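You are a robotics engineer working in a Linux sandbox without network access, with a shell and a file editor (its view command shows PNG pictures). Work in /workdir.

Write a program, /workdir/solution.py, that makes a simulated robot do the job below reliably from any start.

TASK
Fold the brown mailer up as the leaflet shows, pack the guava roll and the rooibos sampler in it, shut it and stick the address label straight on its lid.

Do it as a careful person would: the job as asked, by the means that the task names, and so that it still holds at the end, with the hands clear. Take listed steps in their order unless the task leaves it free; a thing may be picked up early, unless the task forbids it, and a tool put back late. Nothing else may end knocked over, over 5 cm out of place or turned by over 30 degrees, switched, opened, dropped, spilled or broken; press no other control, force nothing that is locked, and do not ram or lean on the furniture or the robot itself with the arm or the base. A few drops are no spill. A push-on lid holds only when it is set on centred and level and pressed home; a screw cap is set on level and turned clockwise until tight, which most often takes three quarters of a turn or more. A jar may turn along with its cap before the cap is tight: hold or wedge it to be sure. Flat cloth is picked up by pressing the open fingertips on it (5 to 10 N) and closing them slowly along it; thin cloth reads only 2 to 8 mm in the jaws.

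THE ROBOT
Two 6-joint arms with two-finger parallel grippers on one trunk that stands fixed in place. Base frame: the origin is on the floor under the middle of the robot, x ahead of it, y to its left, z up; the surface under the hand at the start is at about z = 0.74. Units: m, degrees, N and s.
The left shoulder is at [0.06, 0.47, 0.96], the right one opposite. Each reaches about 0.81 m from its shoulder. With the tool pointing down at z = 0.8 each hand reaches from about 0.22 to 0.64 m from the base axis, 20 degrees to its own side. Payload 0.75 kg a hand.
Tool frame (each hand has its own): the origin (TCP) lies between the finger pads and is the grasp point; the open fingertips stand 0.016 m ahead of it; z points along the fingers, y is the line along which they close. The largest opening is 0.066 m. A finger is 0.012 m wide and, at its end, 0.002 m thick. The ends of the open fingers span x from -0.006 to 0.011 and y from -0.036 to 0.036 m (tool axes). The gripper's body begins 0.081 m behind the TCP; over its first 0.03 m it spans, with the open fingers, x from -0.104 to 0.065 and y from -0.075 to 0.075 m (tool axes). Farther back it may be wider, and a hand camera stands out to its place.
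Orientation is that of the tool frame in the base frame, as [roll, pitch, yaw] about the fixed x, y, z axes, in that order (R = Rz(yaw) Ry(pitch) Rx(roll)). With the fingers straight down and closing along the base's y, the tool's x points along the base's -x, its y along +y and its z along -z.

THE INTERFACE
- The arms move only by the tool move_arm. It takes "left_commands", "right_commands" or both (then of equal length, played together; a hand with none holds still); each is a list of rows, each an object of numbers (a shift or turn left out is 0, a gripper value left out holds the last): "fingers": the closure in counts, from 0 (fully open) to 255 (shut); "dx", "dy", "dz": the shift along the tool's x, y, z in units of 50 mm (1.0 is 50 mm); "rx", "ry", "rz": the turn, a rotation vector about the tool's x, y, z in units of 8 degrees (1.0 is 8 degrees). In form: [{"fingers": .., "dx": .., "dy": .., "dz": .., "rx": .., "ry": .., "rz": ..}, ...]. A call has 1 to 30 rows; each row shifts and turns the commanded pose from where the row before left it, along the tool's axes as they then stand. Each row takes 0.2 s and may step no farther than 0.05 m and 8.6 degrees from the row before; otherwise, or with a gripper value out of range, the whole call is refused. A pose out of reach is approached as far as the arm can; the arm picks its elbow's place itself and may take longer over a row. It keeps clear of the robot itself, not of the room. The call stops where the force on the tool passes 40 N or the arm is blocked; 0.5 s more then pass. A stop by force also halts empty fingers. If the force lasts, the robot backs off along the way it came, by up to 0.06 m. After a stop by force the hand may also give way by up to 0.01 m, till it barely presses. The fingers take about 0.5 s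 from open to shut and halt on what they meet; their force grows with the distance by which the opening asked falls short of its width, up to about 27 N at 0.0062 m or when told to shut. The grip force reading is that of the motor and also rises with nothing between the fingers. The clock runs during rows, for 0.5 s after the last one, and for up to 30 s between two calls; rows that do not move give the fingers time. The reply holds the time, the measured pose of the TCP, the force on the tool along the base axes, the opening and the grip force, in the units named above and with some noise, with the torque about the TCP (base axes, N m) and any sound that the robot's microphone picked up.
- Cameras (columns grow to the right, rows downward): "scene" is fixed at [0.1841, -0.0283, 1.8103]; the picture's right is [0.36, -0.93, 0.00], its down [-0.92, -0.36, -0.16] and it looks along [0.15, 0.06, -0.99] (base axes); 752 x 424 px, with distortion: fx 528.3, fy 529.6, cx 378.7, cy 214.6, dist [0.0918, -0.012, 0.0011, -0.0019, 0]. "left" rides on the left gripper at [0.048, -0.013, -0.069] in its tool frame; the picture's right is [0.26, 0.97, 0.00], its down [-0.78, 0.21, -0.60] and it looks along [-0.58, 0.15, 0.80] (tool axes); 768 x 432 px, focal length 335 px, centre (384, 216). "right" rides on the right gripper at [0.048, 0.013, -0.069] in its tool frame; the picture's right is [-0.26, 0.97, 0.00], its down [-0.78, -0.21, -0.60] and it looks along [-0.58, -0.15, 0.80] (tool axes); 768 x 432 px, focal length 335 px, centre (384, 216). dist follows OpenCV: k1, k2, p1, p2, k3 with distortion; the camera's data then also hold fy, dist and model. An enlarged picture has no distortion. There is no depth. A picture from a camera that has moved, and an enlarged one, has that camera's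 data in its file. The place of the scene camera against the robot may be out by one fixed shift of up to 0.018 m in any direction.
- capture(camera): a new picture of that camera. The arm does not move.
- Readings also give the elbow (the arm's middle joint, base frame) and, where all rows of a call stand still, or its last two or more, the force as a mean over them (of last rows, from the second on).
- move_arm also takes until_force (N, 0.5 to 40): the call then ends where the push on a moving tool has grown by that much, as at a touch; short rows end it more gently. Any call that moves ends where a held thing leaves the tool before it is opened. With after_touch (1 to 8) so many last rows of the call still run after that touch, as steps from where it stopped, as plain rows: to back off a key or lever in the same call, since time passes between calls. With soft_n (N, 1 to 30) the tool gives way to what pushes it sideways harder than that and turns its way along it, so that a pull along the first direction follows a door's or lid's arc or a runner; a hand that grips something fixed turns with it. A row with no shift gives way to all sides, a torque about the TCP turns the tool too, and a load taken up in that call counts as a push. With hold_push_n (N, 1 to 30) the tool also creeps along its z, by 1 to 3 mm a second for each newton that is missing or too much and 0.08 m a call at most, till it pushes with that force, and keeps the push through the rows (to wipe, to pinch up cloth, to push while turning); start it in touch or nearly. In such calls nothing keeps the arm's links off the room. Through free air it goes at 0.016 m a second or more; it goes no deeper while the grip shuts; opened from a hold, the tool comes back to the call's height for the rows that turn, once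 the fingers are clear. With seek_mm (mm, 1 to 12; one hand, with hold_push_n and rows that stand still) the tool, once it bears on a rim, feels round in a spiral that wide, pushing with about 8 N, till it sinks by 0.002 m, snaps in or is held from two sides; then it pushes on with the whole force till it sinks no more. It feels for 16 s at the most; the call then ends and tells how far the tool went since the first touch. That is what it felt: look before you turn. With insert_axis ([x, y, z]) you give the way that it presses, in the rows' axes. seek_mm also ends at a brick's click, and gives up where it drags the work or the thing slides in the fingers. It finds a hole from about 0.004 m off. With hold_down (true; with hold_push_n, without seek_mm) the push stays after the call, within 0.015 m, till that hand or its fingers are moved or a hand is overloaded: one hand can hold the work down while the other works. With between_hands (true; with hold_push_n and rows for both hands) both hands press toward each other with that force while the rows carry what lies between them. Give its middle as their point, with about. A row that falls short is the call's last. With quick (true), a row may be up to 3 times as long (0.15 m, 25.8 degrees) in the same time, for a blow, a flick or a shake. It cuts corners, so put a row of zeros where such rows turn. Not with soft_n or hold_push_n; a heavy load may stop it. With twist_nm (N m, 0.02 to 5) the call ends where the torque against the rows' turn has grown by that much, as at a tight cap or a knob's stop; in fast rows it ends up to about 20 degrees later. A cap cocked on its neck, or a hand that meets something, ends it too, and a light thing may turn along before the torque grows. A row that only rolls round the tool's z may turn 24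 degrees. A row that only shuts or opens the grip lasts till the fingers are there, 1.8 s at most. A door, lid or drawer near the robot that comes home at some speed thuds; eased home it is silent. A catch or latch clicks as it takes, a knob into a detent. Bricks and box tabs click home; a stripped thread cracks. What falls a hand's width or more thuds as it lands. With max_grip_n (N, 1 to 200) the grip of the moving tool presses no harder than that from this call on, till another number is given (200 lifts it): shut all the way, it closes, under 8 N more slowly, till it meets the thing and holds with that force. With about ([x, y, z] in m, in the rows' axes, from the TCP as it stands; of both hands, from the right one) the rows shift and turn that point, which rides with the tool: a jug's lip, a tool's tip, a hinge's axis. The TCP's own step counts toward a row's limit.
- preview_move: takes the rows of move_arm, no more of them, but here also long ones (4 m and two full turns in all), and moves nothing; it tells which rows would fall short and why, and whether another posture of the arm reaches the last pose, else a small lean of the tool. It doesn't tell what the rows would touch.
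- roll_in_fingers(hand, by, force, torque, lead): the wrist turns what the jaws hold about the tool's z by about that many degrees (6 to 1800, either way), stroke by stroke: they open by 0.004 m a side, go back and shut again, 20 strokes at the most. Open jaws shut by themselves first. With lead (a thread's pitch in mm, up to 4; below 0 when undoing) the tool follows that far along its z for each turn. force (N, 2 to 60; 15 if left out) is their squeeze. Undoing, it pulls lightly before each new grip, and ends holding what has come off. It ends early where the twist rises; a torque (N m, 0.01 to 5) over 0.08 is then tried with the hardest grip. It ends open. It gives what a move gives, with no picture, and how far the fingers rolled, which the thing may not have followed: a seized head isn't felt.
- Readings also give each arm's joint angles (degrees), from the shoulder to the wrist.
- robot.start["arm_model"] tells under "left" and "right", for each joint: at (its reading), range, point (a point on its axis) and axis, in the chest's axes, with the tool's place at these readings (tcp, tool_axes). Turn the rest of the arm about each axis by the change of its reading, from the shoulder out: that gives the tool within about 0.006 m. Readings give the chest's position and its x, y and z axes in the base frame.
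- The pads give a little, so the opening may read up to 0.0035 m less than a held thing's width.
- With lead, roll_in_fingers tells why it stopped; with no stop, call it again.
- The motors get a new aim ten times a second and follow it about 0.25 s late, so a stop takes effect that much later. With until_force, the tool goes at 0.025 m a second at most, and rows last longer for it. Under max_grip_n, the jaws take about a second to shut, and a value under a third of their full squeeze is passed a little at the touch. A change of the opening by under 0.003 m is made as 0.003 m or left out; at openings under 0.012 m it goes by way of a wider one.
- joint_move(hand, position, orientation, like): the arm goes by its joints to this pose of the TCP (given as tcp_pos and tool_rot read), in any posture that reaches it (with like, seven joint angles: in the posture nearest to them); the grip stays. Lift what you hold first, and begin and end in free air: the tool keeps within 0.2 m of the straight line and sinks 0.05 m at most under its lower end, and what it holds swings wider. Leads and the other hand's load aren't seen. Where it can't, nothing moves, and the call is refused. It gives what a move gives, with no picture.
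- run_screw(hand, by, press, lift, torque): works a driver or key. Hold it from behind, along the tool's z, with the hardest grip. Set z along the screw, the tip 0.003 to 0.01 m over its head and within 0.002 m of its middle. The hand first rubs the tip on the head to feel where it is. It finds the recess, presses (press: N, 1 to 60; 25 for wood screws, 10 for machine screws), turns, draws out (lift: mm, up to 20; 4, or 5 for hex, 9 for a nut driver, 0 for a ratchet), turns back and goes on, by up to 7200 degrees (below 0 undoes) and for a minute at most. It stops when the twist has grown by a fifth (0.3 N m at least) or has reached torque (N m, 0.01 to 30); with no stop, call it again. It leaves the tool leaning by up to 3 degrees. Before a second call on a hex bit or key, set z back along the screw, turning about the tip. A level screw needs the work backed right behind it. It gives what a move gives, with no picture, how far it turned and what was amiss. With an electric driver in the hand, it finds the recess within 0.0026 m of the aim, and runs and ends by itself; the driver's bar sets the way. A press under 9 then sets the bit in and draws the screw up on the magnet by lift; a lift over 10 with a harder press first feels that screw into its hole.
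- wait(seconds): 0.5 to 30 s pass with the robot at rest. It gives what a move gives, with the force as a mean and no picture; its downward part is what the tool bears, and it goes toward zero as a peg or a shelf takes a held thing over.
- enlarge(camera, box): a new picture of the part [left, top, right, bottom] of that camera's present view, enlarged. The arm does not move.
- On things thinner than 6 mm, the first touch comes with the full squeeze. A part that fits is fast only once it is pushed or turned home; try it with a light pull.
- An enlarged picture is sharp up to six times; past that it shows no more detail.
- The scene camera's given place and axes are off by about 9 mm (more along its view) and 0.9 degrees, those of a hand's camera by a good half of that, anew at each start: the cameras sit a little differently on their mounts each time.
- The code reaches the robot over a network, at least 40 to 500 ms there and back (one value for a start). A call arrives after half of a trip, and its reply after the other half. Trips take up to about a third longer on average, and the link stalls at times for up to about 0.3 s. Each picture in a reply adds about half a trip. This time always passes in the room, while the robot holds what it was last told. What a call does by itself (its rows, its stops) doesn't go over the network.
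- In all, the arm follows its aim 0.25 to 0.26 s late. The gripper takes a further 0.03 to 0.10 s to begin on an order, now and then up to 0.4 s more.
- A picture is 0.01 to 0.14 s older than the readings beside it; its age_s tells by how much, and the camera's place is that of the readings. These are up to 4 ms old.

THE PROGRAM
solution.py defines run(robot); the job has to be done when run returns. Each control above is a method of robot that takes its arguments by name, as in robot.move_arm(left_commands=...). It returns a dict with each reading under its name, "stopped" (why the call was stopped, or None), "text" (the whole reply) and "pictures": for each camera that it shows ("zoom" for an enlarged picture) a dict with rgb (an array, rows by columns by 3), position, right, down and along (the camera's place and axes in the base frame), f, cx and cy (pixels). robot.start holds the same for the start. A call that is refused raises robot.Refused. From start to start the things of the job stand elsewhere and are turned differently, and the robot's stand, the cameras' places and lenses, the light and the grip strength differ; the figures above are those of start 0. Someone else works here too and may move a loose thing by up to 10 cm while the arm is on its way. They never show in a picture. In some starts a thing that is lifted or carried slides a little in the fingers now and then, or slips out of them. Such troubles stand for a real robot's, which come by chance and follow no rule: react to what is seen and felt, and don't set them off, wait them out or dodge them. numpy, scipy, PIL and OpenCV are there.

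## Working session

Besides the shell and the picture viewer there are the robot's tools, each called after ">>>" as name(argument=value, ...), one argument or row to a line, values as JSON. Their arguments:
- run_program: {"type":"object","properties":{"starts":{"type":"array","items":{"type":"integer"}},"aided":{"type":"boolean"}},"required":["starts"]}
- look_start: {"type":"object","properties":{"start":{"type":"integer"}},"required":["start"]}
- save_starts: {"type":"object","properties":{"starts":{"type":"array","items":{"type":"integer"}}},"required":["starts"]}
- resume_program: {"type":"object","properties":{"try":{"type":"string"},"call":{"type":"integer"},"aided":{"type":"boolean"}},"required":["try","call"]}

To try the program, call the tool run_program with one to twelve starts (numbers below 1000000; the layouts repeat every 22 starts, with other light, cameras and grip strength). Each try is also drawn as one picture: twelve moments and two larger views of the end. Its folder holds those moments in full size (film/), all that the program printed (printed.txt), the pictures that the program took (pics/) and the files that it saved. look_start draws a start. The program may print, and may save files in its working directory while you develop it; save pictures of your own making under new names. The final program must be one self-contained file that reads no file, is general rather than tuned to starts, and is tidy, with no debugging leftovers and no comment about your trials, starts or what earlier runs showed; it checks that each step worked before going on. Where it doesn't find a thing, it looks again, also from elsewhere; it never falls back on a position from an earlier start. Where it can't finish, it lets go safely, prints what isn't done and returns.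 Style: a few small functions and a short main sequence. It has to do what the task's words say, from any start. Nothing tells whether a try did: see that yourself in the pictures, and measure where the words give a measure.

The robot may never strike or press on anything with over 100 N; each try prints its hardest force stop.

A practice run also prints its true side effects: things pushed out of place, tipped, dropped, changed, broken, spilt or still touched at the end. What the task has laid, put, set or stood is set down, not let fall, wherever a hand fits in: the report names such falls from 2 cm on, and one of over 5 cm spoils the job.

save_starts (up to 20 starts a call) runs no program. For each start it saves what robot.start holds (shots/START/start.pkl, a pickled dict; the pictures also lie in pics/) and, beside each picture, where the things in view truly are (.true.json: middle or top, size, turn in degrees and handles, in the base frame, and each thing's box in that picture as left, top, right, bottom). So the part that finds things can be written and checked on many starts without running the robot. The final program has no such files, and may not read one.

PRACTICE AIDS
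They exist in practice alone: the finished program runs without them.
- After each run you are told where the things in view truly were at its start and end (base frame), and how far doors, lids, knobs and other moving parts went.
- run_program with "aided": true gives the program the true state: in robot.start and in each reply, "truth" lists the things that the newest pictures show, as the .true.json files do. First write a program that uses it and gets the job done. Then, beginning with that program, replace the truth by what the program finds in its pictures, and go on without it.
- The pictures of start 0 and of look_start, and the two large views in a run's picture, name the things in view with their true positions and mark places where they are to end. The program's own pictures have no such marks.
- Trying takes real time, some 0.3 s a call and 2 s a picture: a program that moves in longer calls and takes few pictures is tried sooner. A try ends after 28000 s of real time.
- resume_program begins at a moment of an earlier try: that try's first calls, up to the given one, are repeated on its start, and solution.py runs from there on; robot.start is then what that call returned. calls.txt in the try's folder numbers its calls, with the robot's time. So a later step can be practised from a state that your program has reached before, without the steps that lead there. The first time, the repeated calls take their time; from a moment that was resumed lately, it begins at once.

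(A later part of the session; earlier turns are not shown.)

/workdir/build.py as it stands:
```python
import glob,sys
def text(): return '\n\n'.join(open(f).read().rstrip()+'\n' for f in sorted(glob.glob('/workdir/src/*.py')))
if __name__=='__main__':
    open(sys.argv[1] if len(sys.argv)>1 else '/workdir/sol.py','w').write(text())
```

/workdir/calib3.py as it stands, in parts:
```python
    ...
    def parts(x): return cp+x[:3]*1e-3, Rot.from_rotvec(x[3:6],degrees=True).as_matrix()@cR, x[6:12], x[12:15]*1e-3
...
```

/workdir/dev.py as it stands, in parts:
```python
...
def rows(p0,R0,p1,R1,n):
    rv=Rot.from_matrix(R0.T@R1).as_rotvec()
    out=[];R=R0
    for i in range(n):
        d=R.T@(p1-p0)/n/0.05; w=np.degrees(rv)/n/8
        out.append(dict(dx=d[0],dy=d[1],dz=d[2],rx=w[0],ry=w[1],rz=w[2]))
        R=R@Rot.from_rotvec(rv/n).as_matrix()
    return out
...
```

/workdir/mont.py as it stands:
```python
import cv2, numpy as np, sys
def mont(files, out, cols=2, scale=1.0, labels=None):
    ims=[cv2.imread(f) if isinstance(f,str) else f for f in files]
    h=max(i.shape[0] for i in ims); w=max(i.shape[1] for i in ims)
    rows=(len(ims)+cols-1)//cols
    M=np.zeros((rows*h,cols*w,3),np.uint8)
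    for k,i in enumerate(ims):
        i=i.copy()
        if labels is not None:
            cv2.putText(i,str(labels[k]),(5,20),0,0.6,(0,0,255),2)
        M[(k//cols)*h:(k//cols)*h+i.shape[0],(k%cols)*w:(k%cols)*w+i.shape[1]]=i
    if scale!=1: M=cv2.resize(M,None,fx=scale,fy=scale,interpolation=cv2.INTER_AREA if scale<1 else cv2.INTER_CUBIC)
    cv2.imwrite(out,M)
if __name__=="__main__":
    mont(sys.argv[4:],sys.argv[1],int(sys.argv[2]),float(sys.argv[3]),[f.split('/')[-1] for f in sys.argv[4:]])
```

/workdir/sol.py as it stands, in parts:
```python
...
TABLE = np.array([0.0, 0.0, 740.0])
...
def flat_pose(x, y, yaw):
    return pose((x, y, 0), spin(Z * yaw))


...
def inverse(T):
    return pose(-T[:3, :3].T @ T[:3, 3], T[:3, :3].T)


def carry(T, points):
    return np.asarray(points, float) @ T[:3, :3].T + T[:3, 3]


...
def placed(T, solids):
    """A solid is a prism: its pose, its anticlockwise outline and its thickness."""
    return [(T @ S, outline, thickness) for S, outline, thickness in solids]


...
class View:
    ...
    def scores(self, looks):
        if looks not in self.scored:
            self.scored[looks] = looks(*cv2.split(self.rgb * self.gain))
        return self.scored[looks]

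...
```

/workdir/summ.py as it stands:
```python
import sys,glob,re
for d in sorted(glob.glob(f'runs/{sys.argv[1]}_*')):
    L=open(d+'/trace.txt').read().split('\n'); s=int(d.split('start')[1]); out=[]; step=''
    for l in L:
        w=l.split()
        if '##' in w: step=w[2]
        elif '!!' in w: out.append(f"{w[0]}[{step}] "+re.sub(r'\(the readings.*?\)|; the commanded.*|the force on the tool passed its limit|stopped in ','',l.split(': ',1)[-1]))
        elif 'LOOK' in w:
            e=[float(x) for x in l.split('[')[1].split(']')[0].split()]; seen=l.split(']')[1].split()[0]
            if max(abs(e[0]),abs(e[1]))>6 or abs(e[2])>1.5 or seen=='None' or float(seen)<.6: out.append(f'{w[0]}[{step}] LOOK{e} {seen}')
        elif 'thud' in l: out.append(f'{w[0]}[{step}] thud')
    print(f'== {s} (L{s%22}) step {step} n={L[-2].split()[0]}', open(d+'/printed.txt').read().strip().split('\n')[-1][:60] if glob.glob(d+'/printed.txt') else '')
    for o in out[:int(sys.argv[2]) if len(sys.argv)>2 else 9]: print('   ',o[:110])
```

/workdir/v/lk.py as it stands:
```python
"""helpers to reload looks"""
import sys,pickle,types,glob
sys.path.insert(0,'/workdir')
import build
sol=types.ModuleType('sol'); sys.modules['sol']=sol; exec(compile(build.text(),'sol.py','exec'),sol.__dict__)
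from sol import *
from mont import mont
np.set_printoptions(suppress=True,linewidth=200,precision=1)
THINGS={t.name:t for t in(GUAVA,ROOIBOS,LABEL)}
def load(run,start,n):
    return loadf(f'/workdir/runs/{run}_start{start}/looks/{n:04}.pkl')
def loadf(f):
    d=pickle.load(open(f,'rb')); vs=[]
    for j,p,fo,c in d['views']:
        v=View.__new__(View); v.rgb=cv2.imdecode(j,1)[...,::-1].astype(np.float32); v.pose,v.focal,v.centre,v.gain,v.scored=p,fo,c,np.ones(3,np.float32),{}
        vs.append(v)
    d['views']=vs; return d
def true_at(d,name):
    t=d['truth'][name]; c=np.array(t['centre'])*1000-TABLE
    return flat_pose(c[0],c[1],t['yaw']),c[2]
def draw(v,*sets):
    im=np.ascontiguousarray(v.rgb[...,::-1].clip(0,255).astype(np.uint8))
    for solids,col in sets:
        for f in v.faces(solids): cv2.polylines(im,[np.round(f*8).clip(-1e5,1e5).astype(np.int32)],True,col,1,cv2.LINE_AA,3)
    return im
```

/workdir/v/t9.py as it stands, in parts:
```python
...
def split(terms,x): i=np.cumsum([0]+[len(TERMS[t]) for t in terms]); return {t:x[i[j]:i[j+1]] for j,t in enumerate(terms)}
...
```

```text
truly, parts that move: brown mailer right wall top turns from 90 (shut) to 0 (open) degrees: 0 at the start, -0.1 to 99.1 on the way, 88.9 at the end; brown mailer right outer wall turns from 90 (shut) to 0 (open) degrees: -0 at the start, -0.4 to 90.5 on the way, 89.5 at the end; brown mailer right inner wall turns from 90 (shut) to 0 (open) degrees: 0 at the start, 0 to 106.8 on the way, 90.4 at the end; brown mailer right front ear turns from 90 (shut) to 0 (open) degrees: -0 at the start, -8 to 160.6 on the way, 89.5 at the end; brown mailer right back ear turns from 90 (shut) to 0 (open) degrees: 0 at the start, -12 to 155.3 on the way, 89.5 at the end; brown mailer left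 lid wing turns from 90 (shut) to 0 (open) degrees: 0 at the start, -4.2 to 172 on the way, 103.2 at the end; brown mailer left back ear turns from 90 (shut) to 0 (open) degrees: 0 at the start, -12 to 153.6 on the way, 89.5 at the end; brown mailer front wall turns from 90 (shut) to 0 (open) degrees: 0 at the start, 0 to 140.2 on the way, 89.5 at the end
DONE

start 307: the program ran to its end; ended at 1021 s after 938 calls; force stops 0; side effects: none; picture: runs/095_start307/film.png
truly, at the start (base frame, m): brown mailer middle [0.325, -0.013, 0.741], turned -91.0 degrees; guava roll middle [0.374, 0.287, 0.748], turned 177.0 degrees; brown mailer inside top [0.329, -0.013, 0.743], turned -91.0 degrees; rooibos sampler middle [0.407, 0.42, 0.749], turned 110.0 degrees; address label middle [0.282, -0.319, 0.815], turned -119.0 degrees; brown mailer left inner wall middle [0.329, 0.175, 0.741], turned to 0.0 degrees (shut 90.0, open 0.0); brown mailer front wall middle [0.239, -0.011, 0.741], turned to 0.0 degrees (shut 90.0, open 0.0); brown mailer left wall top middle [0.329, 0.143, 0.741], turned to 0.0 degrees (shut 90.0, open 0.0); brown mailer right front ear middle [0.238, -0.126, 0.741], turned to -0.0 degrees (shut 90.0, open 0.0); brown mailer right outer wall middle [0.322, -0.136, 0.741], turned to -0.0 degrees (shut 90.0, open 0.0); brown mailer left outer wall middle [0.328, 0.11, 0.741], turned to -0.0 degrees (shut 90.0, open 0.0); brown mailer left back ear middle [0.412, 0.1, 0.741], turned to 0.0 degrees (shut 90.0, open 0.0); brown mailer back wall middle [0.411, -0.015, 0.741], turned to -0.0 degrees (shut 90.0, open 0.0); brown mailer right wall top middle [0.322, -0.169, 0.741], turned to 0.0 degrees (shut 90.0, open 0.0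); brown mailer right back ear middle [0.407, -0.13, 0.741], turned to 0.0 degrees (shut 90.0, open 0.0); brown mailer left front ear middle [0.243, 0.104, 0.741], turned to -0.0 degrees (shut 90.0, open 0.0)
truly, at the end (base frame, m): brown mailer middle [0.437, 0.015, 0.741], turned -94.0 degrees; guava roll middle [0.445, 0.022, 0.751], turned 85.0 degrees; rooibos sampler middle [0.45, 0.018, 0.769], turned 85.0 degrees; address label middle [0.282, -0.319, 0.815], turned -119.0 degrees; label feeder middle [0.319, -0.34, 0.777], turned -119.0 degrees; brown mailer right wall top middle [0.431, -0.075, 0.801], turned to 88.5 degrees (shut 90.0, open 0.0); brown mailer right lid wing middle [0.431, -0.062, 0.82], turned to 103.1 degrees (shut 90.0, open 0.0); brown mailer left wall top middle [0.444, 0.105, 0.801], turned to 90.0 degrees (shut 90.0, open 0.0); brown mailer left lid wing middle [0.442, 0.092, 0.82], turned to 103.3 degrees (shut 90.0, open 0.0); brown mailer right outer wall middle [0.431, -0.079, 0.771], turned to 89.5 degrees (shut 90.0, open 0.0); brown mailer left outer wall middle [0.444, 0.108, 0.771], turned to 89.5 degrees (shut 90.0, open 0.0); brown mailer left front ear middle [0.412, 0.107, 0.77], turned to 89.5 degrees (shut 90.0, open 0.0); brown mailer right inner wall middle [0.431, -0.071, 0.772], turned to 90.8 degrees (shut 90.0, open 0.0); brown mailer left inner wall middle [0.444, 0.101, 0.772], turned to 89.3 degrees (shut 90.0, open 0.0); brown mailer tuck flap middle [0.39, 0.018, 0.852], turned to 83.8 degrees (shut 90.0, open 0.0); brown mailer lid middle [0.451, 0.014, 0.836], turned to 49.2 degrees (shut 90.0, open 0.0)
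truly, parts that move: brown mailer left inner wall turns from 90 (shut) to 0 (open) degrees: 0 at the start, 0 to 102.9 on the way, 89.3 at the end; brown mailer front wall turns from 90 (shut) to 0 (open) degrees: 0 at the start, 0 to 142 on the way, 89.5 at the end; brown mailer left wall top turns from 90 (shut) to 0 (open) degrees: 0 at the start, 0 to 95.5 on the way, 90 at the end; brown mailer right front ear turns from 90 (shut) to 0 (open) degrees: -0 at the start, -11.9 to 156.7 on the way, 89.5 at the end; brown mailer right outer wall turns from 90 (shut) to 0 (open) degrees: -0 at the start, -0 to 90.5 on the way, 89.5 at the end; brown mailer left outer wall turns from 90 (shut) to 0 (open) degrees: -0 at the start, -0 to 90.7 on the way, 89.5 at the end; brown mailer left back ear turns from 90 (shut) to 0 (open) degrees: 0 at the start, -13.5 to 156.6 on the way, 89.5 at the end; brown mailer back wall turns from 90 (shut) to 0 (open) degrees: -0 at the start, -0 to 92.4 on the way, 91.1 at the end
772 Trying to shut the lid: the lid's flap is not tucked in
822 Trying to shut the lid: the lid's flap is not tucked in
872 Trying to shut the lid: the lid's flap is not tucked in
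922 Trying to shut the lid: the lid's flap is not tucked in
FAILED 13 shut the lid
```

```bash
cd /workdir; cp -r src old/src_095; sed -i 's/max(abs(e\[0\]),abs(e\[1\]))>6/max(abs(e[0]),abs(e[1]))>10/' summ.py; python summ.py 095; cat tr.sh; grep -n "## 12" runs/095_start307/trace.txt; ./tr.sh 095 307 630 826 190
```

```text
== 288 (L2) step 14 n=888 DONE
== 289 (L3) step 14 n=909 DONE
== 290 (L4) step 14 n=925 DONE
== 292 (L6) step 14 n=911 DONE
== 293 (L7) step 14 n=904 DONE
== 295 (L9) step 14 n=939 DONE
== 296 (L10) step 14 n=914 DONE
== 298 (L12) step 14 n=981 DONE
== 301 (L15) step 14 n=959 DONE
== 302 (L16) step 14 n=876 DONE
== 306 (L20) step 14 n=931 DONE
== 307 (L21) step 13 n=938 FAILED 13 shut the lid
    772[13] the lid's flap is not tucked in
    822[13] the lid's flap is not tucked in
    872[13] the lid's flap is not tucked in
    922[13] the lid's flap is not tucked in
#!/bin/sh
# tr.sh RUN START FROM TO
awk -v a=$3 -v b=$4 '$1>=a && $1<=b' /workdir/runs/$1_start$2/trace.txt | grep -v " stand_by" | sed -e 's/(the readings[^)]*)//; s/; the commanded.*//; s/the force on the tool passed its limit//; s/outerL.*innerR=[0-9]*//; s/^\([0-9]*\) \([a-z_]\{1,6\}\)[a-z_]*:/\1 \2:/' | cut -c1-${5:-200}
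328:671 ## 12 fold the flap and the wings t=796 box (389,13,-89)
631 find:931 L(-389,-152,268)e(-1,3,-2)F(4,9,3)g66.0 B(1,-7,1,1) 
633 find:932 SPOT rooib True (408,420,-70) true (407,420,9,110,0)
635 pick_u:1369 L(-453,-5,119)e(2,-1,-1)F(1,-11,1)g66.0 B(1,-7,1,1) 
636 pick_u:1370 SPOT rooib True (406,421,-70) true (407,420,9,110,0)
638 pick_u:1369 L(-414,6,46)e(3,-2,1)F(0,4,5)g66.0 B(1,-7,1,1) 
639 pick_u:1370 SPOT rooib True (406,422,-70) true (407,420,9,110,0)
641 land:815 L(-406,11,24)e(4,-0,-1)F(-2,-10,5)g66.0 B(1,-7,1,1) 
643 land:817 L(-407,14,7)e(3,3,1)F(0,2,5)g66.0 B(1,-7,1,1) 
645 pick_u:1373 L(-407,13,6)e(3,2,0)F(-1,-5,3)g45.1 B(1,-7,1,1) 
647 pack:1435 L(-408,11,94)e(1,-0,-2)F(0,-2,-8)g45.1 B(1,-7,1,1) 
649 pack:1436 L(-253,-19,97)e(-3,1,1)F(-6,-11,-1)g45.1 B(1,-7,1,1) 
652 pack:1437 LOOK [-1.2  0.3  0.2] 0.99 wallb=88 lid=-1 wingL=15 wallf=88  | LG=13 LWT=90 LbE=90 LfE=90 LiW=89 LoW=90 RWT=89 RfE=90 RoW=90
654 pack:1438 L(-132,-32,103)e(-2,2,-1)F(-9,-6,2)g45.1 B(1,-0,1,0) 
656 pack:1439 L(-4,-17,102)e(-4,1,-2)F(-15,-8,-1)g45.1 B(1,-0,1,0) 
658 pack:1440 L(-3,12,45)e(-3,4,-2)F(-15,-10,3)g45.1 B(1,-0,1,0) 
660 pack:1442 L(-1,14,35)e(-1,2,0)F(-14,-9,4)g45.1 B(1,-0,1,0) 
662 pack:1444 L(1,14,34)e(1,2,-0)F(-16,-10,2)g55.2 B(1,-0,1,0) 
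664 pack:1445 L(1,-19,103)e(1,-1,-2)F(16,8,-4)g55.2 B(1,-0,1,0) 
666 seen_i:1422 L(-45,-23,102)e(0,1,-3)F(15,8,-4)g66.0 B(1,-0,1,0) 
667 seen_i:1423 SPOT rooib True (405,13,-89) true (404,15,29,92,0)
669 seen_i:1424 L(-129,-32,102)e(1,1,-2)F(11,7,-4)g66.0 B(1,-0,1,0) 
671 ## 12 fold the flap and the wings t=796 box (389,13,-89)
674 fold_l:1520 LOOK [-1.1  0.3  0.1] 0.98 wallb=87 lid=1 wingL=16 wallf=89  wingR=2 | LG=13 LWT=90 LfE=90 LoW=90 RWT=89 RbE=90 RfE=90 RiW=91 RoW=90
677 hold_l:1470 L(-164,58,127)e(1,-1,-1)F(-4,-12,1)g34.1 B(1,-0,1,0) 
679 hold_l:1471 L(-48,54,128)e(1,-3,-0)F(-5,-11,5)g28.1 B(1,-0,1,0) 
681 hold_l:1472 L(-48,54,128)e(1,-2,-0)F(-4,-8,4)g1.9 B(1,-2,2,-1) LG=5 bW=90 
683 hold_l:1475 L(-47,53,129)e(2,-3,0)F(-5,-13,5)g1.9 B(1,-5,2,-1) 
686 hold_l:1476 LOOK [-1.6  0.7  0.3] 1.0 wallb=89 lid=0 wingL=10 wallf=89  wingR=1 | LG=5 LWT=90 LbE=90 LfE=90 LiW=89 LoW=90 bW=90 fW=89
688 fold_f:1485 R(34,93,247)e(4,3,-2)F(10,-18,-3)g0.0 B(1,0,2,0) 
690 fold_f:1486 R(-1,75,208)e(-1,-0,-1)F(-2,2,4)g0.0 B(1,0,2,0) 
692 fold_f:1488 R(-8,32,137)e(-8,-8,10)F(1,-1,7)g0.0 B(-1,6,2,2) Tuck=141 
693 fold_f:1489 B(-1,6,2,2) 
695 fold_f:1490 R(149,13,193)e(-1,-1,0)F(-6,9,-4)g0.0 B(-1,5,2,1) Tuck=84 
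698 fold_f:1492 LOOK [-2.8  0.6 -0.2] 0.97 wallb=89 lid=1 wingL=7 wallf=90  wingR=-0 flap=86 | LG=5 LWT=90 LbE=90 LfE=90 LiW=89 LoW=90 Tuck=84 bW=90 fW=89
700 fold_l:1524 R(152,91,128)e(-3,-3,-0)F(4,-13,2)g40.1 B(3,-1,1,-0) 
702 pinch_:1507 R(108,91,128)e(-3,-3,-0)F(6,-13,2)g40.1 B(3,-1,1,-0) 
704 pinch_:1508 R(109,62,128)e(-0,1,-1)F(-5,16,-7)g53.3 B(1,-9,1,-5) RG=13 
707 lid_yi:1500 LOOK [-1.8  0.2 -0.4] 0.98 wallb=90 lid=0 wingL=7 wallf=90  wingR=13 flap=87 | LG=5 LWT=90 LbE=90 LfE=90 LiW=89 LoW=90 RG=13 RWT=88 RbE=90 Tuck=84 bW=91
709 pinch_:1512 R(46,53,128)e(-1,-1,-0)F(11,-12,6)g6.7 B(-1,-1,2,-1) RG=172 
711 fold_l:1526 L(-45,55,128)e(-0,-0,-0)F(-3,-9,5)g27.8 B(-2,0,2,-2) 
713 fold_l:1527 L(-145,91,126)e(0,-3,-2)F(-4,-14,2)g39.8 B(-2,0,2,-2) 
716 fold_l:1528 LOOK [-0.8  0.2  0.1] 0.98 wallb=91 lid=-3 wingL=5 wallf=90  wingR=172 flap=85 | LG=5 LWT=90 RG=172 RWT=88 RbE=90 RfE=90 RiW=91 RoW=90 Tuck=84 bW=90
718 pinch_:1507 L(-111,91,127)e(0,-3,-2)F(-5,-16,1)g39.8 B(1,-0,1,-0) 
720 pinch_:1508 L(-110,61,126)e(-1,1,-2)F(4,17,-6)g53.5 B(-0,-4,1,1) LG=36 
723 lid_yi:1500 LOOK [-1.3  0.3  0.1] 0.98 wallb=90 lid=-2 wingL=35 wallf=90  wingR=171 flap=85 | LG=36 LWT=90 LbE=90 RG=172 RWT=88 RbE=90 RiW=91 RoW=90 Tuck=84 bW=90
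725 pinch_:1512 L(-51,55,127)e(-4,0,-2)F(-11,-12,8)g6.0 B(5,1,2,2) LG=172 
727 fold_l:1530 L(-52,4,95)e(-5,6,-1)F(-7,5,5)g6.0 R(49,3,96)e(2,4,-1)F(6,4,4)g6.7 B(3,6,2,-0) Lid=55 
728 fold_l:1531 B(3,6,1,-0) 
730 fold_l:1532 L(-51,28,118)e(-4,4,-2)F(-8,-3,-3)g6.0 R(49,27,119)e(2,2,-1)F(8,-3,-3)g6.7 B(4,5,2,-0) Lid=26 
732 fold_l:1534 L(-148,7,111)e(2,-2,-2)F(4,10,-8)g65.5 R(146,8,114)e(-4,-2,1)F(-6,7,-8)g66.0 B(3,6,1,-0) LG=104 RG=104 
734 ## 13 shut the lid t=890 box (397,20,-92)
737 shut_l:1583 LOOK [-1.4  0.   0. ] 0.97 wallb=89 lid=27 wingL=97 wallf=89  wingR=102 flap=82 | LG=104 LWT=90 LfE=90 LiW=89 LoW=90 RG=104 RWT=88 RfE=90 RiW=91 RoW=90
739 shut_l:1584 R(118,17,162)e(3,-1,-2)F(6,-14,1)g66.0 B(1,-0,1,-1) 
741 shut_l:1585 R(16,7,132)e(1,-1,-2)F(-15,18,-2)g66.0 B(1,-0,1,-1) 
743 guide:781 R(16,-1,127)e(1,2,0)F(-13,17,-2)g66.0 B(1,-1,1,-1) Lid=32 
745 guide:781 R(14,-15,111)e(-1,2,2)F(-10,12,-4)g63.1 B(1,-1,1,-1) Lid=45 Tuck=90 
747 guide:781 R(12,-15,103)e(-3,-1,4)F(-10,9,-2)g48.2 B(0,1,1,-1) Lid=52 Tuck=111 
749 guide:781 R(10,-11,107)e(0,0,0)F(1,-1,2)g36.2 B(-1,8,1,-1) Tuck=116  STOP stopped in row 2 (right hand): the held thing left the tool
751 guide:781 R(10,-11,107)e(0,0,0)F(-0,0,1)g37.7 B(-1,9,1,-1)  STOP stopped in row 1 (right hand): the held thing left the tool
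753 guide:781 R(10,-12,103)e(-5,-1,9)F(-3,-1,8)g37.7 B(-1,10,1,-1) 
755 guide:781 R(12,-16,91)e(-3,-0,8)F(-10,8,-3)g37.4 B(0,12,1,-1) Lid=64 
757 guide:781 R(11,-17,81)e(-4,1,10)F(-5,5,1)g37.4 B(-0,15,1,-1) Lid=70 Tuck=111 
759 guide:781 R(13,-30,81)e(-2,5,8)F(8,-8,5)g66.0 B(1,11,1,-1) Lid=73 Tuck=102 
761 guide:781 R(13,-31,76)e(-2,4,7)F(9,-8,6)g66.0 B(1,11,1,-1) Lid=78 Tuck=99 
763 guide:781 R(12,-31,73)e(-3,5,12)F(0,4,14)g65.5 B(0,12,1,-1) 
765 shut_l:1590 R(12,-31,72)e(-3,5,12)F(-2,4,22)g66.0 B(0,12,1,-1) 
767 shut_l:1592 R(15,-34,116)e(-0,1,6)F(-0,-0,-6)g66.0 B(3,8,1,-2) Lid=50 Tuck=85 
772 lid_is:1547 LOOK [-1.9 -0.1  0.1] 0.97 wallb=90 lid=48 wingL=93 wallf=90  wingR=105 flap=83 | LG=103 LWT=90 LfE=90 LiW=89 LoW=90 RG=103 RWT=88 RfE=90 RiW=91 RoW=90
772 !! Trying to shut the lid: the lid's flap is not tucked in
774 let_go:833 L(-257,-48,158)e(-0,0,0)F(-0,4,-4)g65.5 B(2,0,1,-0) 
778 let_go:833 R(257,-15,161)e(2,0,1)F(-6,10,-3)g66.0 B(2,0,1,-0) 
782 let_go:833 L(-256,-34,159)e(-2,-1,-1)F(-4,-12,-2)g65.5 B(2,0,1,-0) 
786 let_go:833 R(258,-6,162)e(2,1,2)F(5,-9,-1)g66.0 B(2,0,1,-0) 
791 shut_l:1583 LOOK [-0.6  0.1  0.1] 0.99 wallb=91 lid=47 wingL=90 wallf=89  wingR=106 flap=83 | LG=103 LWT=90 LfE=90 LiW=89 LoW=90 RG=103 RWT=88 RfE=90 RiW=91 RoW=90
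793 shut_l:1584 R(117,19,165)e(2,1,1)F(7,-13,-1)g66.0 B(1,-0,1,-0) Lid=47 
795 shut_l:1585 R(16,11,139)e(1,2,5)F(-13,16,-2)g66.0 B(1,-0,1,-0) 
797 guide:781 R(16,-2,126)e(1,1,-1)F(-13,16,-3)g66.0 B(1,-0,1,-0) 
799 guide:781 R(15,-18,109)e(-0,-1,0)F(-12,12,-4)g62.9 B(1,-0,1,-0) 
801 guide:781 R(13,-16,101)e(-2,-2,2)F(-11,10,-2)g48.0 B(-1,7,1,-0) Lid=57 Tuck=100 
803 guide:781 R(12,-13,98)e(-3,-2,4)F(-10,8,-2)g39.6 B(-2,12,1,-0) Lid=60 Tuck=110 
805 guide:781 R(12,-17,86)e(-3,-2,3)F(-9,8,-3)g39.6 B(-2,15,1,1) Lid=69 Tuck=104 
807 guide:781 R(12,-19,75)e(-3,-1,4)F(-6,6,-2)g39.6 B(-1,16,1,1) Lid=75 Tuck=101 
809 guide:781 R(12,-31,78)e(-3,3,5)F(9,-7,4)g66.0 B(-1,13,1,-0) 
811 guide:781 R(12,-32,75)e(-3,3,7)F(9,-7,6)g66.0 B(-1,13,1,-0) Lid=80 Tuck=98 
813 guide:781 R(10,-31,73)e(-5,5,13)F(1,2,15)g65.8 B(-3,14,1,-0) 
815 shut_l:1590 R(10,-32,72)e(-5,4,12)F(6,-4,22)g66.0 B(-3,14,1,-0) 
817 shut_l:1592 R(14,-36,112)e(-1,-0,1)F(0,-0,-7)g66.0 B(0,9,1,-1) Lid=54 Tuck=86 
822 lid_is:1547 LOOK [-2.6 -0.4  0.4] 0.98 wallb=90 lid=49 wingL=87 wallf=87  wingR=108 flap=83 | LG=103 LWT=90 LfE=90 LiW=89 LoW=90 RG=103 RWT=88 RfE=90 RiW=91 RoW=90
822 !! Trying to shut the lid: the lid's flap is not tucked in
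824 let_go:833 L(-255,-44,159)e(-3,-0,-1)F(-4,-11,-3)g65.5 B(3,0,1,-1) 
```

```bash
cd /workdir/v && cat > guava_stats.py <<'E'
from lk import *
import os,re
for d in sorted(sum([glob.glob(f'/workdir/runs/{r}_*') for r in sys.argv[1:]],[])):
    on=False; out=[]; box=None; last=None
    for l in open(d+'/trace.txt'):
        if '## 10' in l: on=True
        if '## 13' in l: break
        if not on or not('LOOK' in l or 'SPOT' in l): continue
        n=int(l.split()[0]); L=pickle.load(open(f'{d}/looks/{n:04}.pkl','rb')); tr=L['truth']; m=tr['brown mailer']; t=tr['guava roll']
        if 'LOOK' in l: box=L['after'][0]; T=L['true']
        B=inverse(flat_pose(*np.array(m['centre'][:2])*1000,m['yaw'])); p=carry(B,np.array(t['centre'])*1000-TABLE)
        if 'SPOT guava' in l and 'pick_up' in l and L['at'] is not None: pe=(L['at'][:3,3]-(np.array(t['centre'])*1000-TABLE))[:2].round(0),round(t['yaw'])
        if 'SPOT guava' in l and 'seen_in' in l and L['at'] is not None: out.append(f"pick {pe[0]} {pe[1]} seen {carry(inverse(box),L['at'][:3,3])[:2].round(1)} true {p[:2].round(1)} then")
        elif out and t['n']>=n-2: out.append(f'{p[0]:.0f}')
    print(d[-12:],*out)
E
python guava_stats.py 082 095
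```

```text
082_start264 pick [-5.  1.] -71 seen [ 1.5 11.2] true [-0.8 12. ] then -1 -1 -1 -1 -1 -1 -1 0 0
082_start265 pick [1. 1.] -67 seen [2.6 7.7] true [ 3.4 10.9] then 3 3 3 3 3 3 3 4
082_start269 pick [ 2. -3.] -32 seen [2.1 9.2] true [ 0.2 11. ] then 0 0 0 0 0 0 1 1 0 0 0 1
082_start270 pick [7. 1.] -151 seen [ 1.6 11.9] true [ 0.2 13. ] then 0 0 0 0 0 0 1 0
082_start272
082_start275 pick [-5.  3.] -58 seen [ 1.7 11.8] true [ 0.4 12. ] then 0 0 0 0 0 0 1 1
082_start276 pick [-2.  1.] -65 seen [1.3 8. ] true [-1. 11.] then -1 -1 -1 -1 -1 -1 -1 0 -1 -2 -7 -7
082_start277 pick [-5.  4.] -87 seen [ 0.1 10.6] true [-1.8 12. ] then -2 -2 -2 -2 -2 -2 -2 -1
082_start278 pick [0. 3.] 110 seen [ 2.9 10.8] true [ 1.2 11. ] then 1 1 1 1 1 1 1 2
082_start281
082_start282 pick [ 1. -4.] -164 seen [ 5.6 11.3] true [ 3.4 10.9] then 3 3 3 3 3 3 3 4 3 2
082_start283 pick [-6.  1.] -117 seen [ 1.3 12. ] true [ 0.2 13. ] then 0 0 0 0 0 0 0 -1 0
095_start288 pick [-7.  0.] 60 seen [ 6.1 12.7] true [ 4. 13.] then 4 4 4 4 4 4 4 5 4 4 4
095_start289 pick [-4.  1.] 141 seen [-2.8 10. ] true [-3.8 11.1] then -4 -4 -4 -4 -4 -4 -4 -4 -4 -3 -3
095_start290 pick [-3.  3.] -104 seen [ 3.7 14.1] true [ 1.2 14. ] then 1 1 1 1 1 1 1 1 1 1 1
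095_start292 pick [8. 1.] -151 seen [ 2.4 10.1] true [ 0.2 12. ] then 0 0 0 0 0 0 1 1 1 1 1
095_start293 pick [ 9. -6.] -145 seen [3.8 9.5] true [ 2.2 11. ] then 2 2 2 2 2 2 2 3 2 3 3
095_start295 pick [-5. -3.] 8 seen [ 0.5 10.2] true [-0.6 11. ] then -1 -1 -1 -1 -1 -1 -0 0 0 1 -0
095_start296 pick [-0.  2.] 47 seen [3.3 9.8] true [-1.2 11. ] then -1 -1 -1 -1 -1 -1 -1 -0 -1 -1 -1 0
095_start298 pick [-4.  1.] -65 seen [ 7.4 11.4] true [ 6.2 10.9] then 6 6 6 6 6 6 6 6 6 6 6
095_start301 pick [1. 1.] -46 seen [0.2 8.4] true [ 0.4 12. ] then 0 0 0 0 0 0 1 0 1 0 0
095_start302 pick [-0.  4.] 83 seen [ 3.5 10.7] true [ 2.2 13. ] then 2 2 2 2 2 2 2 3 3 3 3
095_start306 pick [2. 0.] 60 seen [0.4 9. ] true [-0.6 12. ] then -1 -1 -1 -1 -1 -1 -0 0 0 -0 -0
095_start307 pick [11.  4.] 177 seen [-8.   9.5] true [-7.8 11.1] then -8 -8 -8 -8 -8 -8 -8 -8 -7 -8 -8
```

```bash
cd /workdir/v && grep "SPOT guava" ../runs/095_start307/trace.txt; cat > t_spot.py <<'E'
from lk import *
run,s=sys.argv[1:3]; rows=[]
for n in sys.argv[3:]:
    d=load(run,s,int(n)); th=THINGS[d['thing']]; v=d['views'][0]; T,_=true_at(d,d['thing'])
    S=[(placed(T,th.parts[0][1]),(0,0,255))]+([(placed(d['at'],th.parts[0][1]),(255,0,0))] if d['at'] is not None else [])
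    rows.append(np.hstack([draw(v,*S),cv2.cvtColor((v.scores(th.parts[0][0]).clip(-1,1)*127+128).astype(np.uint8),cv2.COLOR_GRAY2BGR)]))
cv2.imwrite('/tmp/m.png',np.vstack(rows))
E
python t_spot.py 095 307 $(grep "pick_up.*SPOT guava" ../runs/095_start307/trace.txt | cut -d' ' -f1)
```

```text
49 find:932 SPOT guava True (375,287,-4) true (374,287,8,177,0)
591 find:932 SPOT guava True (375,286,-4) true (374,287,8,177,0)
594 pick_up:1370 SPOT guava True (373,289,-3) true (374,287,8,177,0)
597 pick_up:1370 SPOT guava True (333,285,-3) true (322,281,8,177,0)
625 seen_in_t:1423 SPOT guava True (405,21,-89) true (400,20,11,91,0)
```

View /tmp/m.png

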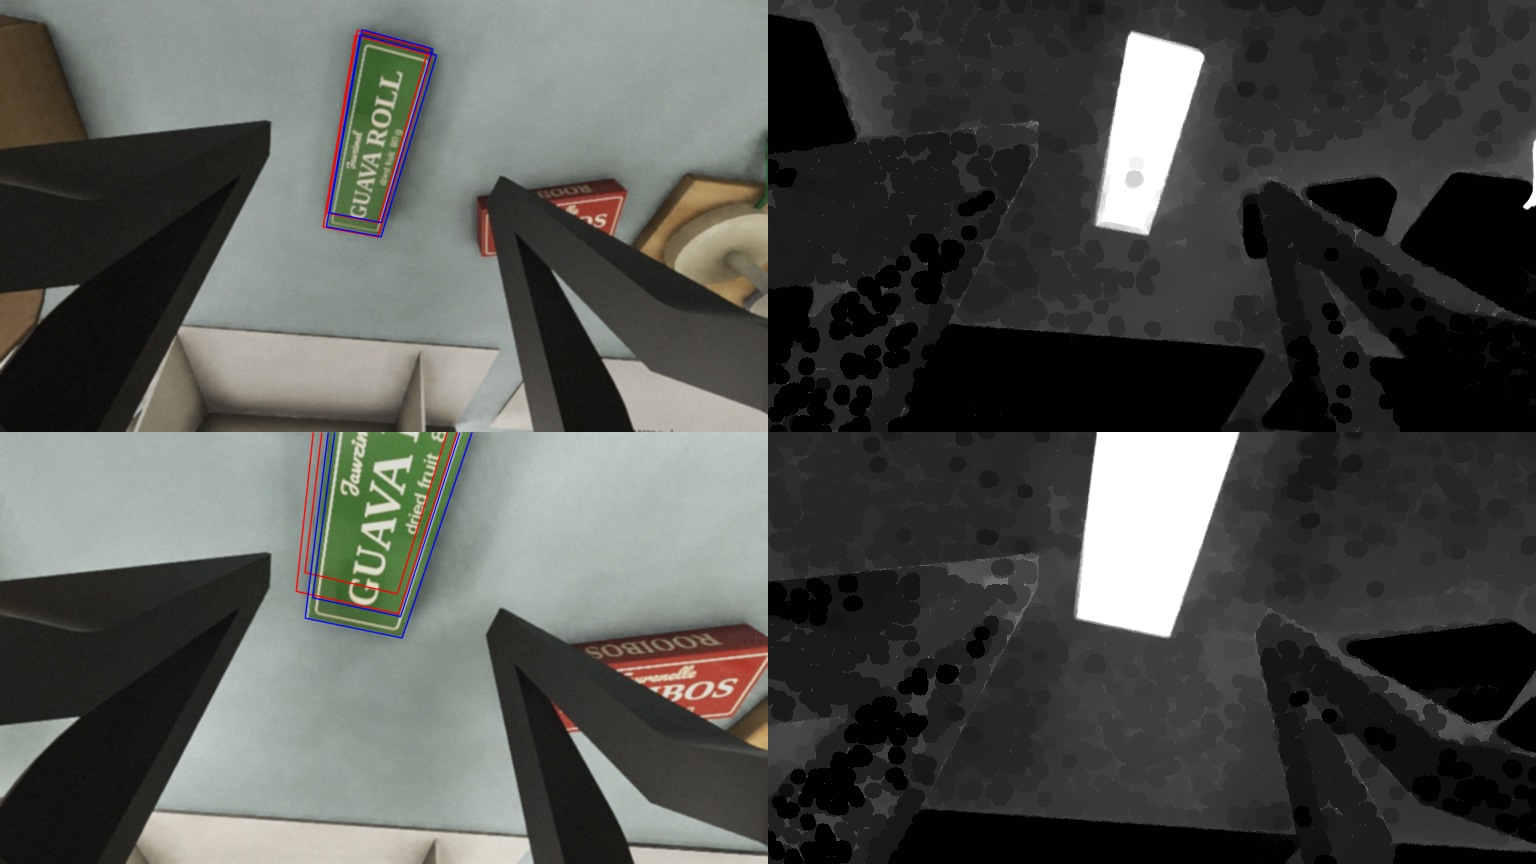

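```bash
cd /workdir && cat src/a_geometry.py | sed -n 1,149p
```

```text
"""Fold the mailer, pack it, shut it and label it.

Lengths are millimetres, angles degrees, poses 4x4 matrices. The world frame is the robot's
base frame raised to the table top. The mailer's frame has its origin under the middle of its
floor, with u to its right, v toward its lid and w up.
"""
from contextlib import suppress
from copy import copy
from itertools import product
from operator import itemgetter

import cv2
import numpy as np
from scipy.ndimage import distance_transform_edt, map_coordinates
from scipy.optimize import least_squares
from scipy.spatial.transform import Rotation

TABLE = np.array([0.0, 0.0, 740.0])
X, Y, Z = np.eye(3)
LEFT, RIGHT = -1, 1
FRONT, BACK = -1, 1
SIDES = LEFT, RIGHT
TIP = np.array([4.2, 0.0, 15.5])  # the end of the shut fingers, in the tool's frame


class Trouble(Exception):
    """A step did not go as planned."""


class Stop(Trouble):
    """The robot has broken off a move."""


class Slip(Stop):
    """Something has left the fingers."""


# ---------------------------------------------------------------- geometry

def vec(*parts):
    return np.array(parts, float)


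def unit(v):
    return np.asarray(v, float) / np.linalg.norm(v)


def sin(degrees):
    return np.sin(np.radians(degrees))


def cos(degrees):
    return np.cos(np.radians(degrees))


def wrap(degrees, period=360):
    return (degrees + period / 2) % period - period / 2


def spin(rotation_vector):
    return cv2.Rodrigues(np.radians(np.asarray(rotation_vector, float)))[0]


def spin_of(R):
    return Rotation.from_matrix(R).as_rotvec(degrees=True)


def pose(p=(0, 0, 0), R=np.eye(3)):
    T = np.eye(4)
    T[:3, :3], T[:3, 3] = R, p
    return T


def flat_pose(x, y, yaw):
    return pose((x, y, 0), spin(Z * yaw))


def nudge(x):
    """The pose given by a shift and a rotation vector."""
    return pose(x[:3], spin(x[3:6]))


def nudge_of(T):
    return np.r_[T[:3, 3], spin_of(T[:3, :3])]


def yaw_of(T):
    return np.degrees(np.arctan2(T[1, 0], T[0, 0]))


def inverse(T):
    return pose(-T[:3, :3].T @ T[:3, 3], T[:3, :3].T)


def carry(T, points):
    return np.asarray(points, float) @ T[:3, :3].T + T[:3, 3]


def turned_about(pivot, rotation_vector):
    return pose(pivot, spin(rotation_vector)) @ pose(-pivot)


def moved(T, waypoint):
    """A waypoint is a pose of the TCP, or such a pose and the gap between the fingers."""
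    return (T @ waypoint[0], waypoint[1]) if isinstance(waypoint, tuple) else T @ waypoint


def apart(A, B):
    """How far two poses differ, a degree counting as two millimetres."""
    return np.linalg.norm(nudge_of(inverse(A) @ B) * np.repeat([1, 2], 3))


def between(A, B, share):
    turn = spin_of(A[:3, :3].T @ B[:3, :3])
    return pose(A[:3, 3] + share * (B[:3, 3] - A[:3, 3]), A[:3, :3] @ spin(share * turn))


def steps_between(A, B, stride, swing):
    far = np.linalg.norm(B[:3, 3] - A[:3, 3]) / stride
    round_ = np.linalg.norm(spin_of(A[:3, :3].T @ B[:3, :3])) / swing
    return int(max(1, np.ceil(far), np.ceil(round_)))


def tool_axes(pointing, camera_side):
    z = unit(pointing)
    y = unit(np.cross(z, camera_side))
    return np.stack([np.cross(y, z), y, z], 1)


def heading(azimuth):
    return vec(cos(azimuth), sin(azimuth), 0)


def level_jaws(azimuth, tilt):
    """Fingers leaning from straight down toward the azimuth, side by side, camera below."""
    return tool_axes(heading(azimuth) * sin(tilt) - Z * cos(tilt), -heading(azimuth) * cos(tilt) - Z * sin(tilt))


def stacked_jaws(azimuth, tilt, camera_side):
    """Fingers leaning toward the azimuth, one ahead of the other."""
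    pointing = heading(azimuth) * sin(tilt) - Z * cos(tilt)
    across = heading(azimuth + 90)
    return tool_axes(pointing, across * np.sign(across @ camera_side))


def tip_at(point, R, gap=0, finger=Z):
    """TCP pose with a fingertip at the point: of jaws open by gap, the one on the side `finger`."""
    tip = TIP + Y * gap / 2 * np.sign(R[:, 1] @ finger)
    return pose(np.asarray(point, float) - R @ tip, R)
```

```bash
cd /workdir && python - <<'E'
import glob,re,numpy as np
D={}
for d in glob.glob('runs/082_*')+glob.glob('runs/095_*')+glob.glob('runs/077_*'):
    last={}
    for l in open(d+'/trace.txt'):
        m=re.match(r'\d+ (\w+):\d+ SPOT (\w+) True \((-?\d+),(-?\d+)',l)
        if m:
            p=np.array([int(m[3]),int(m[4])])
            if m[1] in('pick_up','peel_labe'): D.setdefault(m[2],[]).append(round(float(np.linalg.norm(p-last[m[2]]))))
            last[m[2]]=p
for k in D: print(k,sorted(D[k])[-12:],len(D[k]))
E
grep -h "SLIP" runs/095_*/trace.txt | cut -c1-90; grep -c "leave_lid" runs/095_*/trace.txt | tr '\n' ' '; grep -l thud runs/0[7-9]*/trace.txt
```

```text
guava [3, 4, 4, 4, 4, 4, 4, 4, 4, 4, 40, 53] 91
rooib [2, 2, 2, 2, 2, 2, 2, 2, 3, 3, 3, 3] 72
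addre [2, 2, 2, 2, 2, 2, 2, 3, 3, 3, 4, 4] 31
812 SLIP [0.5 0.8 0.5] true (2,-0,112,-1,32)
833 SLIP [ 0.4  4.6 -1. ] true (1,2,110,-0,32)
849 SLIP [-1.5  4.2 -0.7] true (1,2,111,-0,32)
835 SLIP [-1.2  0.3 -0.2] true (-1,-11,115,-0,32)
828 SLIP [-2.1  0.7  0.4] true (-8,-10,114,0,32)
863 SLIP [ 2.5  1.2 -0.4] true (-1,2,112,-1,33)
838 SLIP [-1.6  2.9  0.2] true (2,-3,111,-0,32)
905 SLIP [ 3.5  3.5 -1.5] true (6,3,112,-1,32)
863 SLIP [-1.8  0.1 -0.5] true (-2,-1,115,0,32)
800 SLIP [-0.7  3.  -1.6] true (1,-1,115,-2,31)
855 SLIP [ 1.   3.3 -0.2] true (-0,-1,116,0,32)
runs/095_start288/trace.txt:2 runs/095_start289/trace.txt:2 runs/095_start290/trace.txt:2 runs/095_start292/trace.txt:2 runs/095_start293/trace.txt:2 runs/095_start295/trace.txt:2 runs/095_start296/trace.txt:2 runs/095_start298/trace.txt:2 runs/095_start301/trace.txt:4 runs/095_start302/trace.txt:2 runs/095_start306/trace.txt:2 runs/095_start307/trace.txt:0 
```

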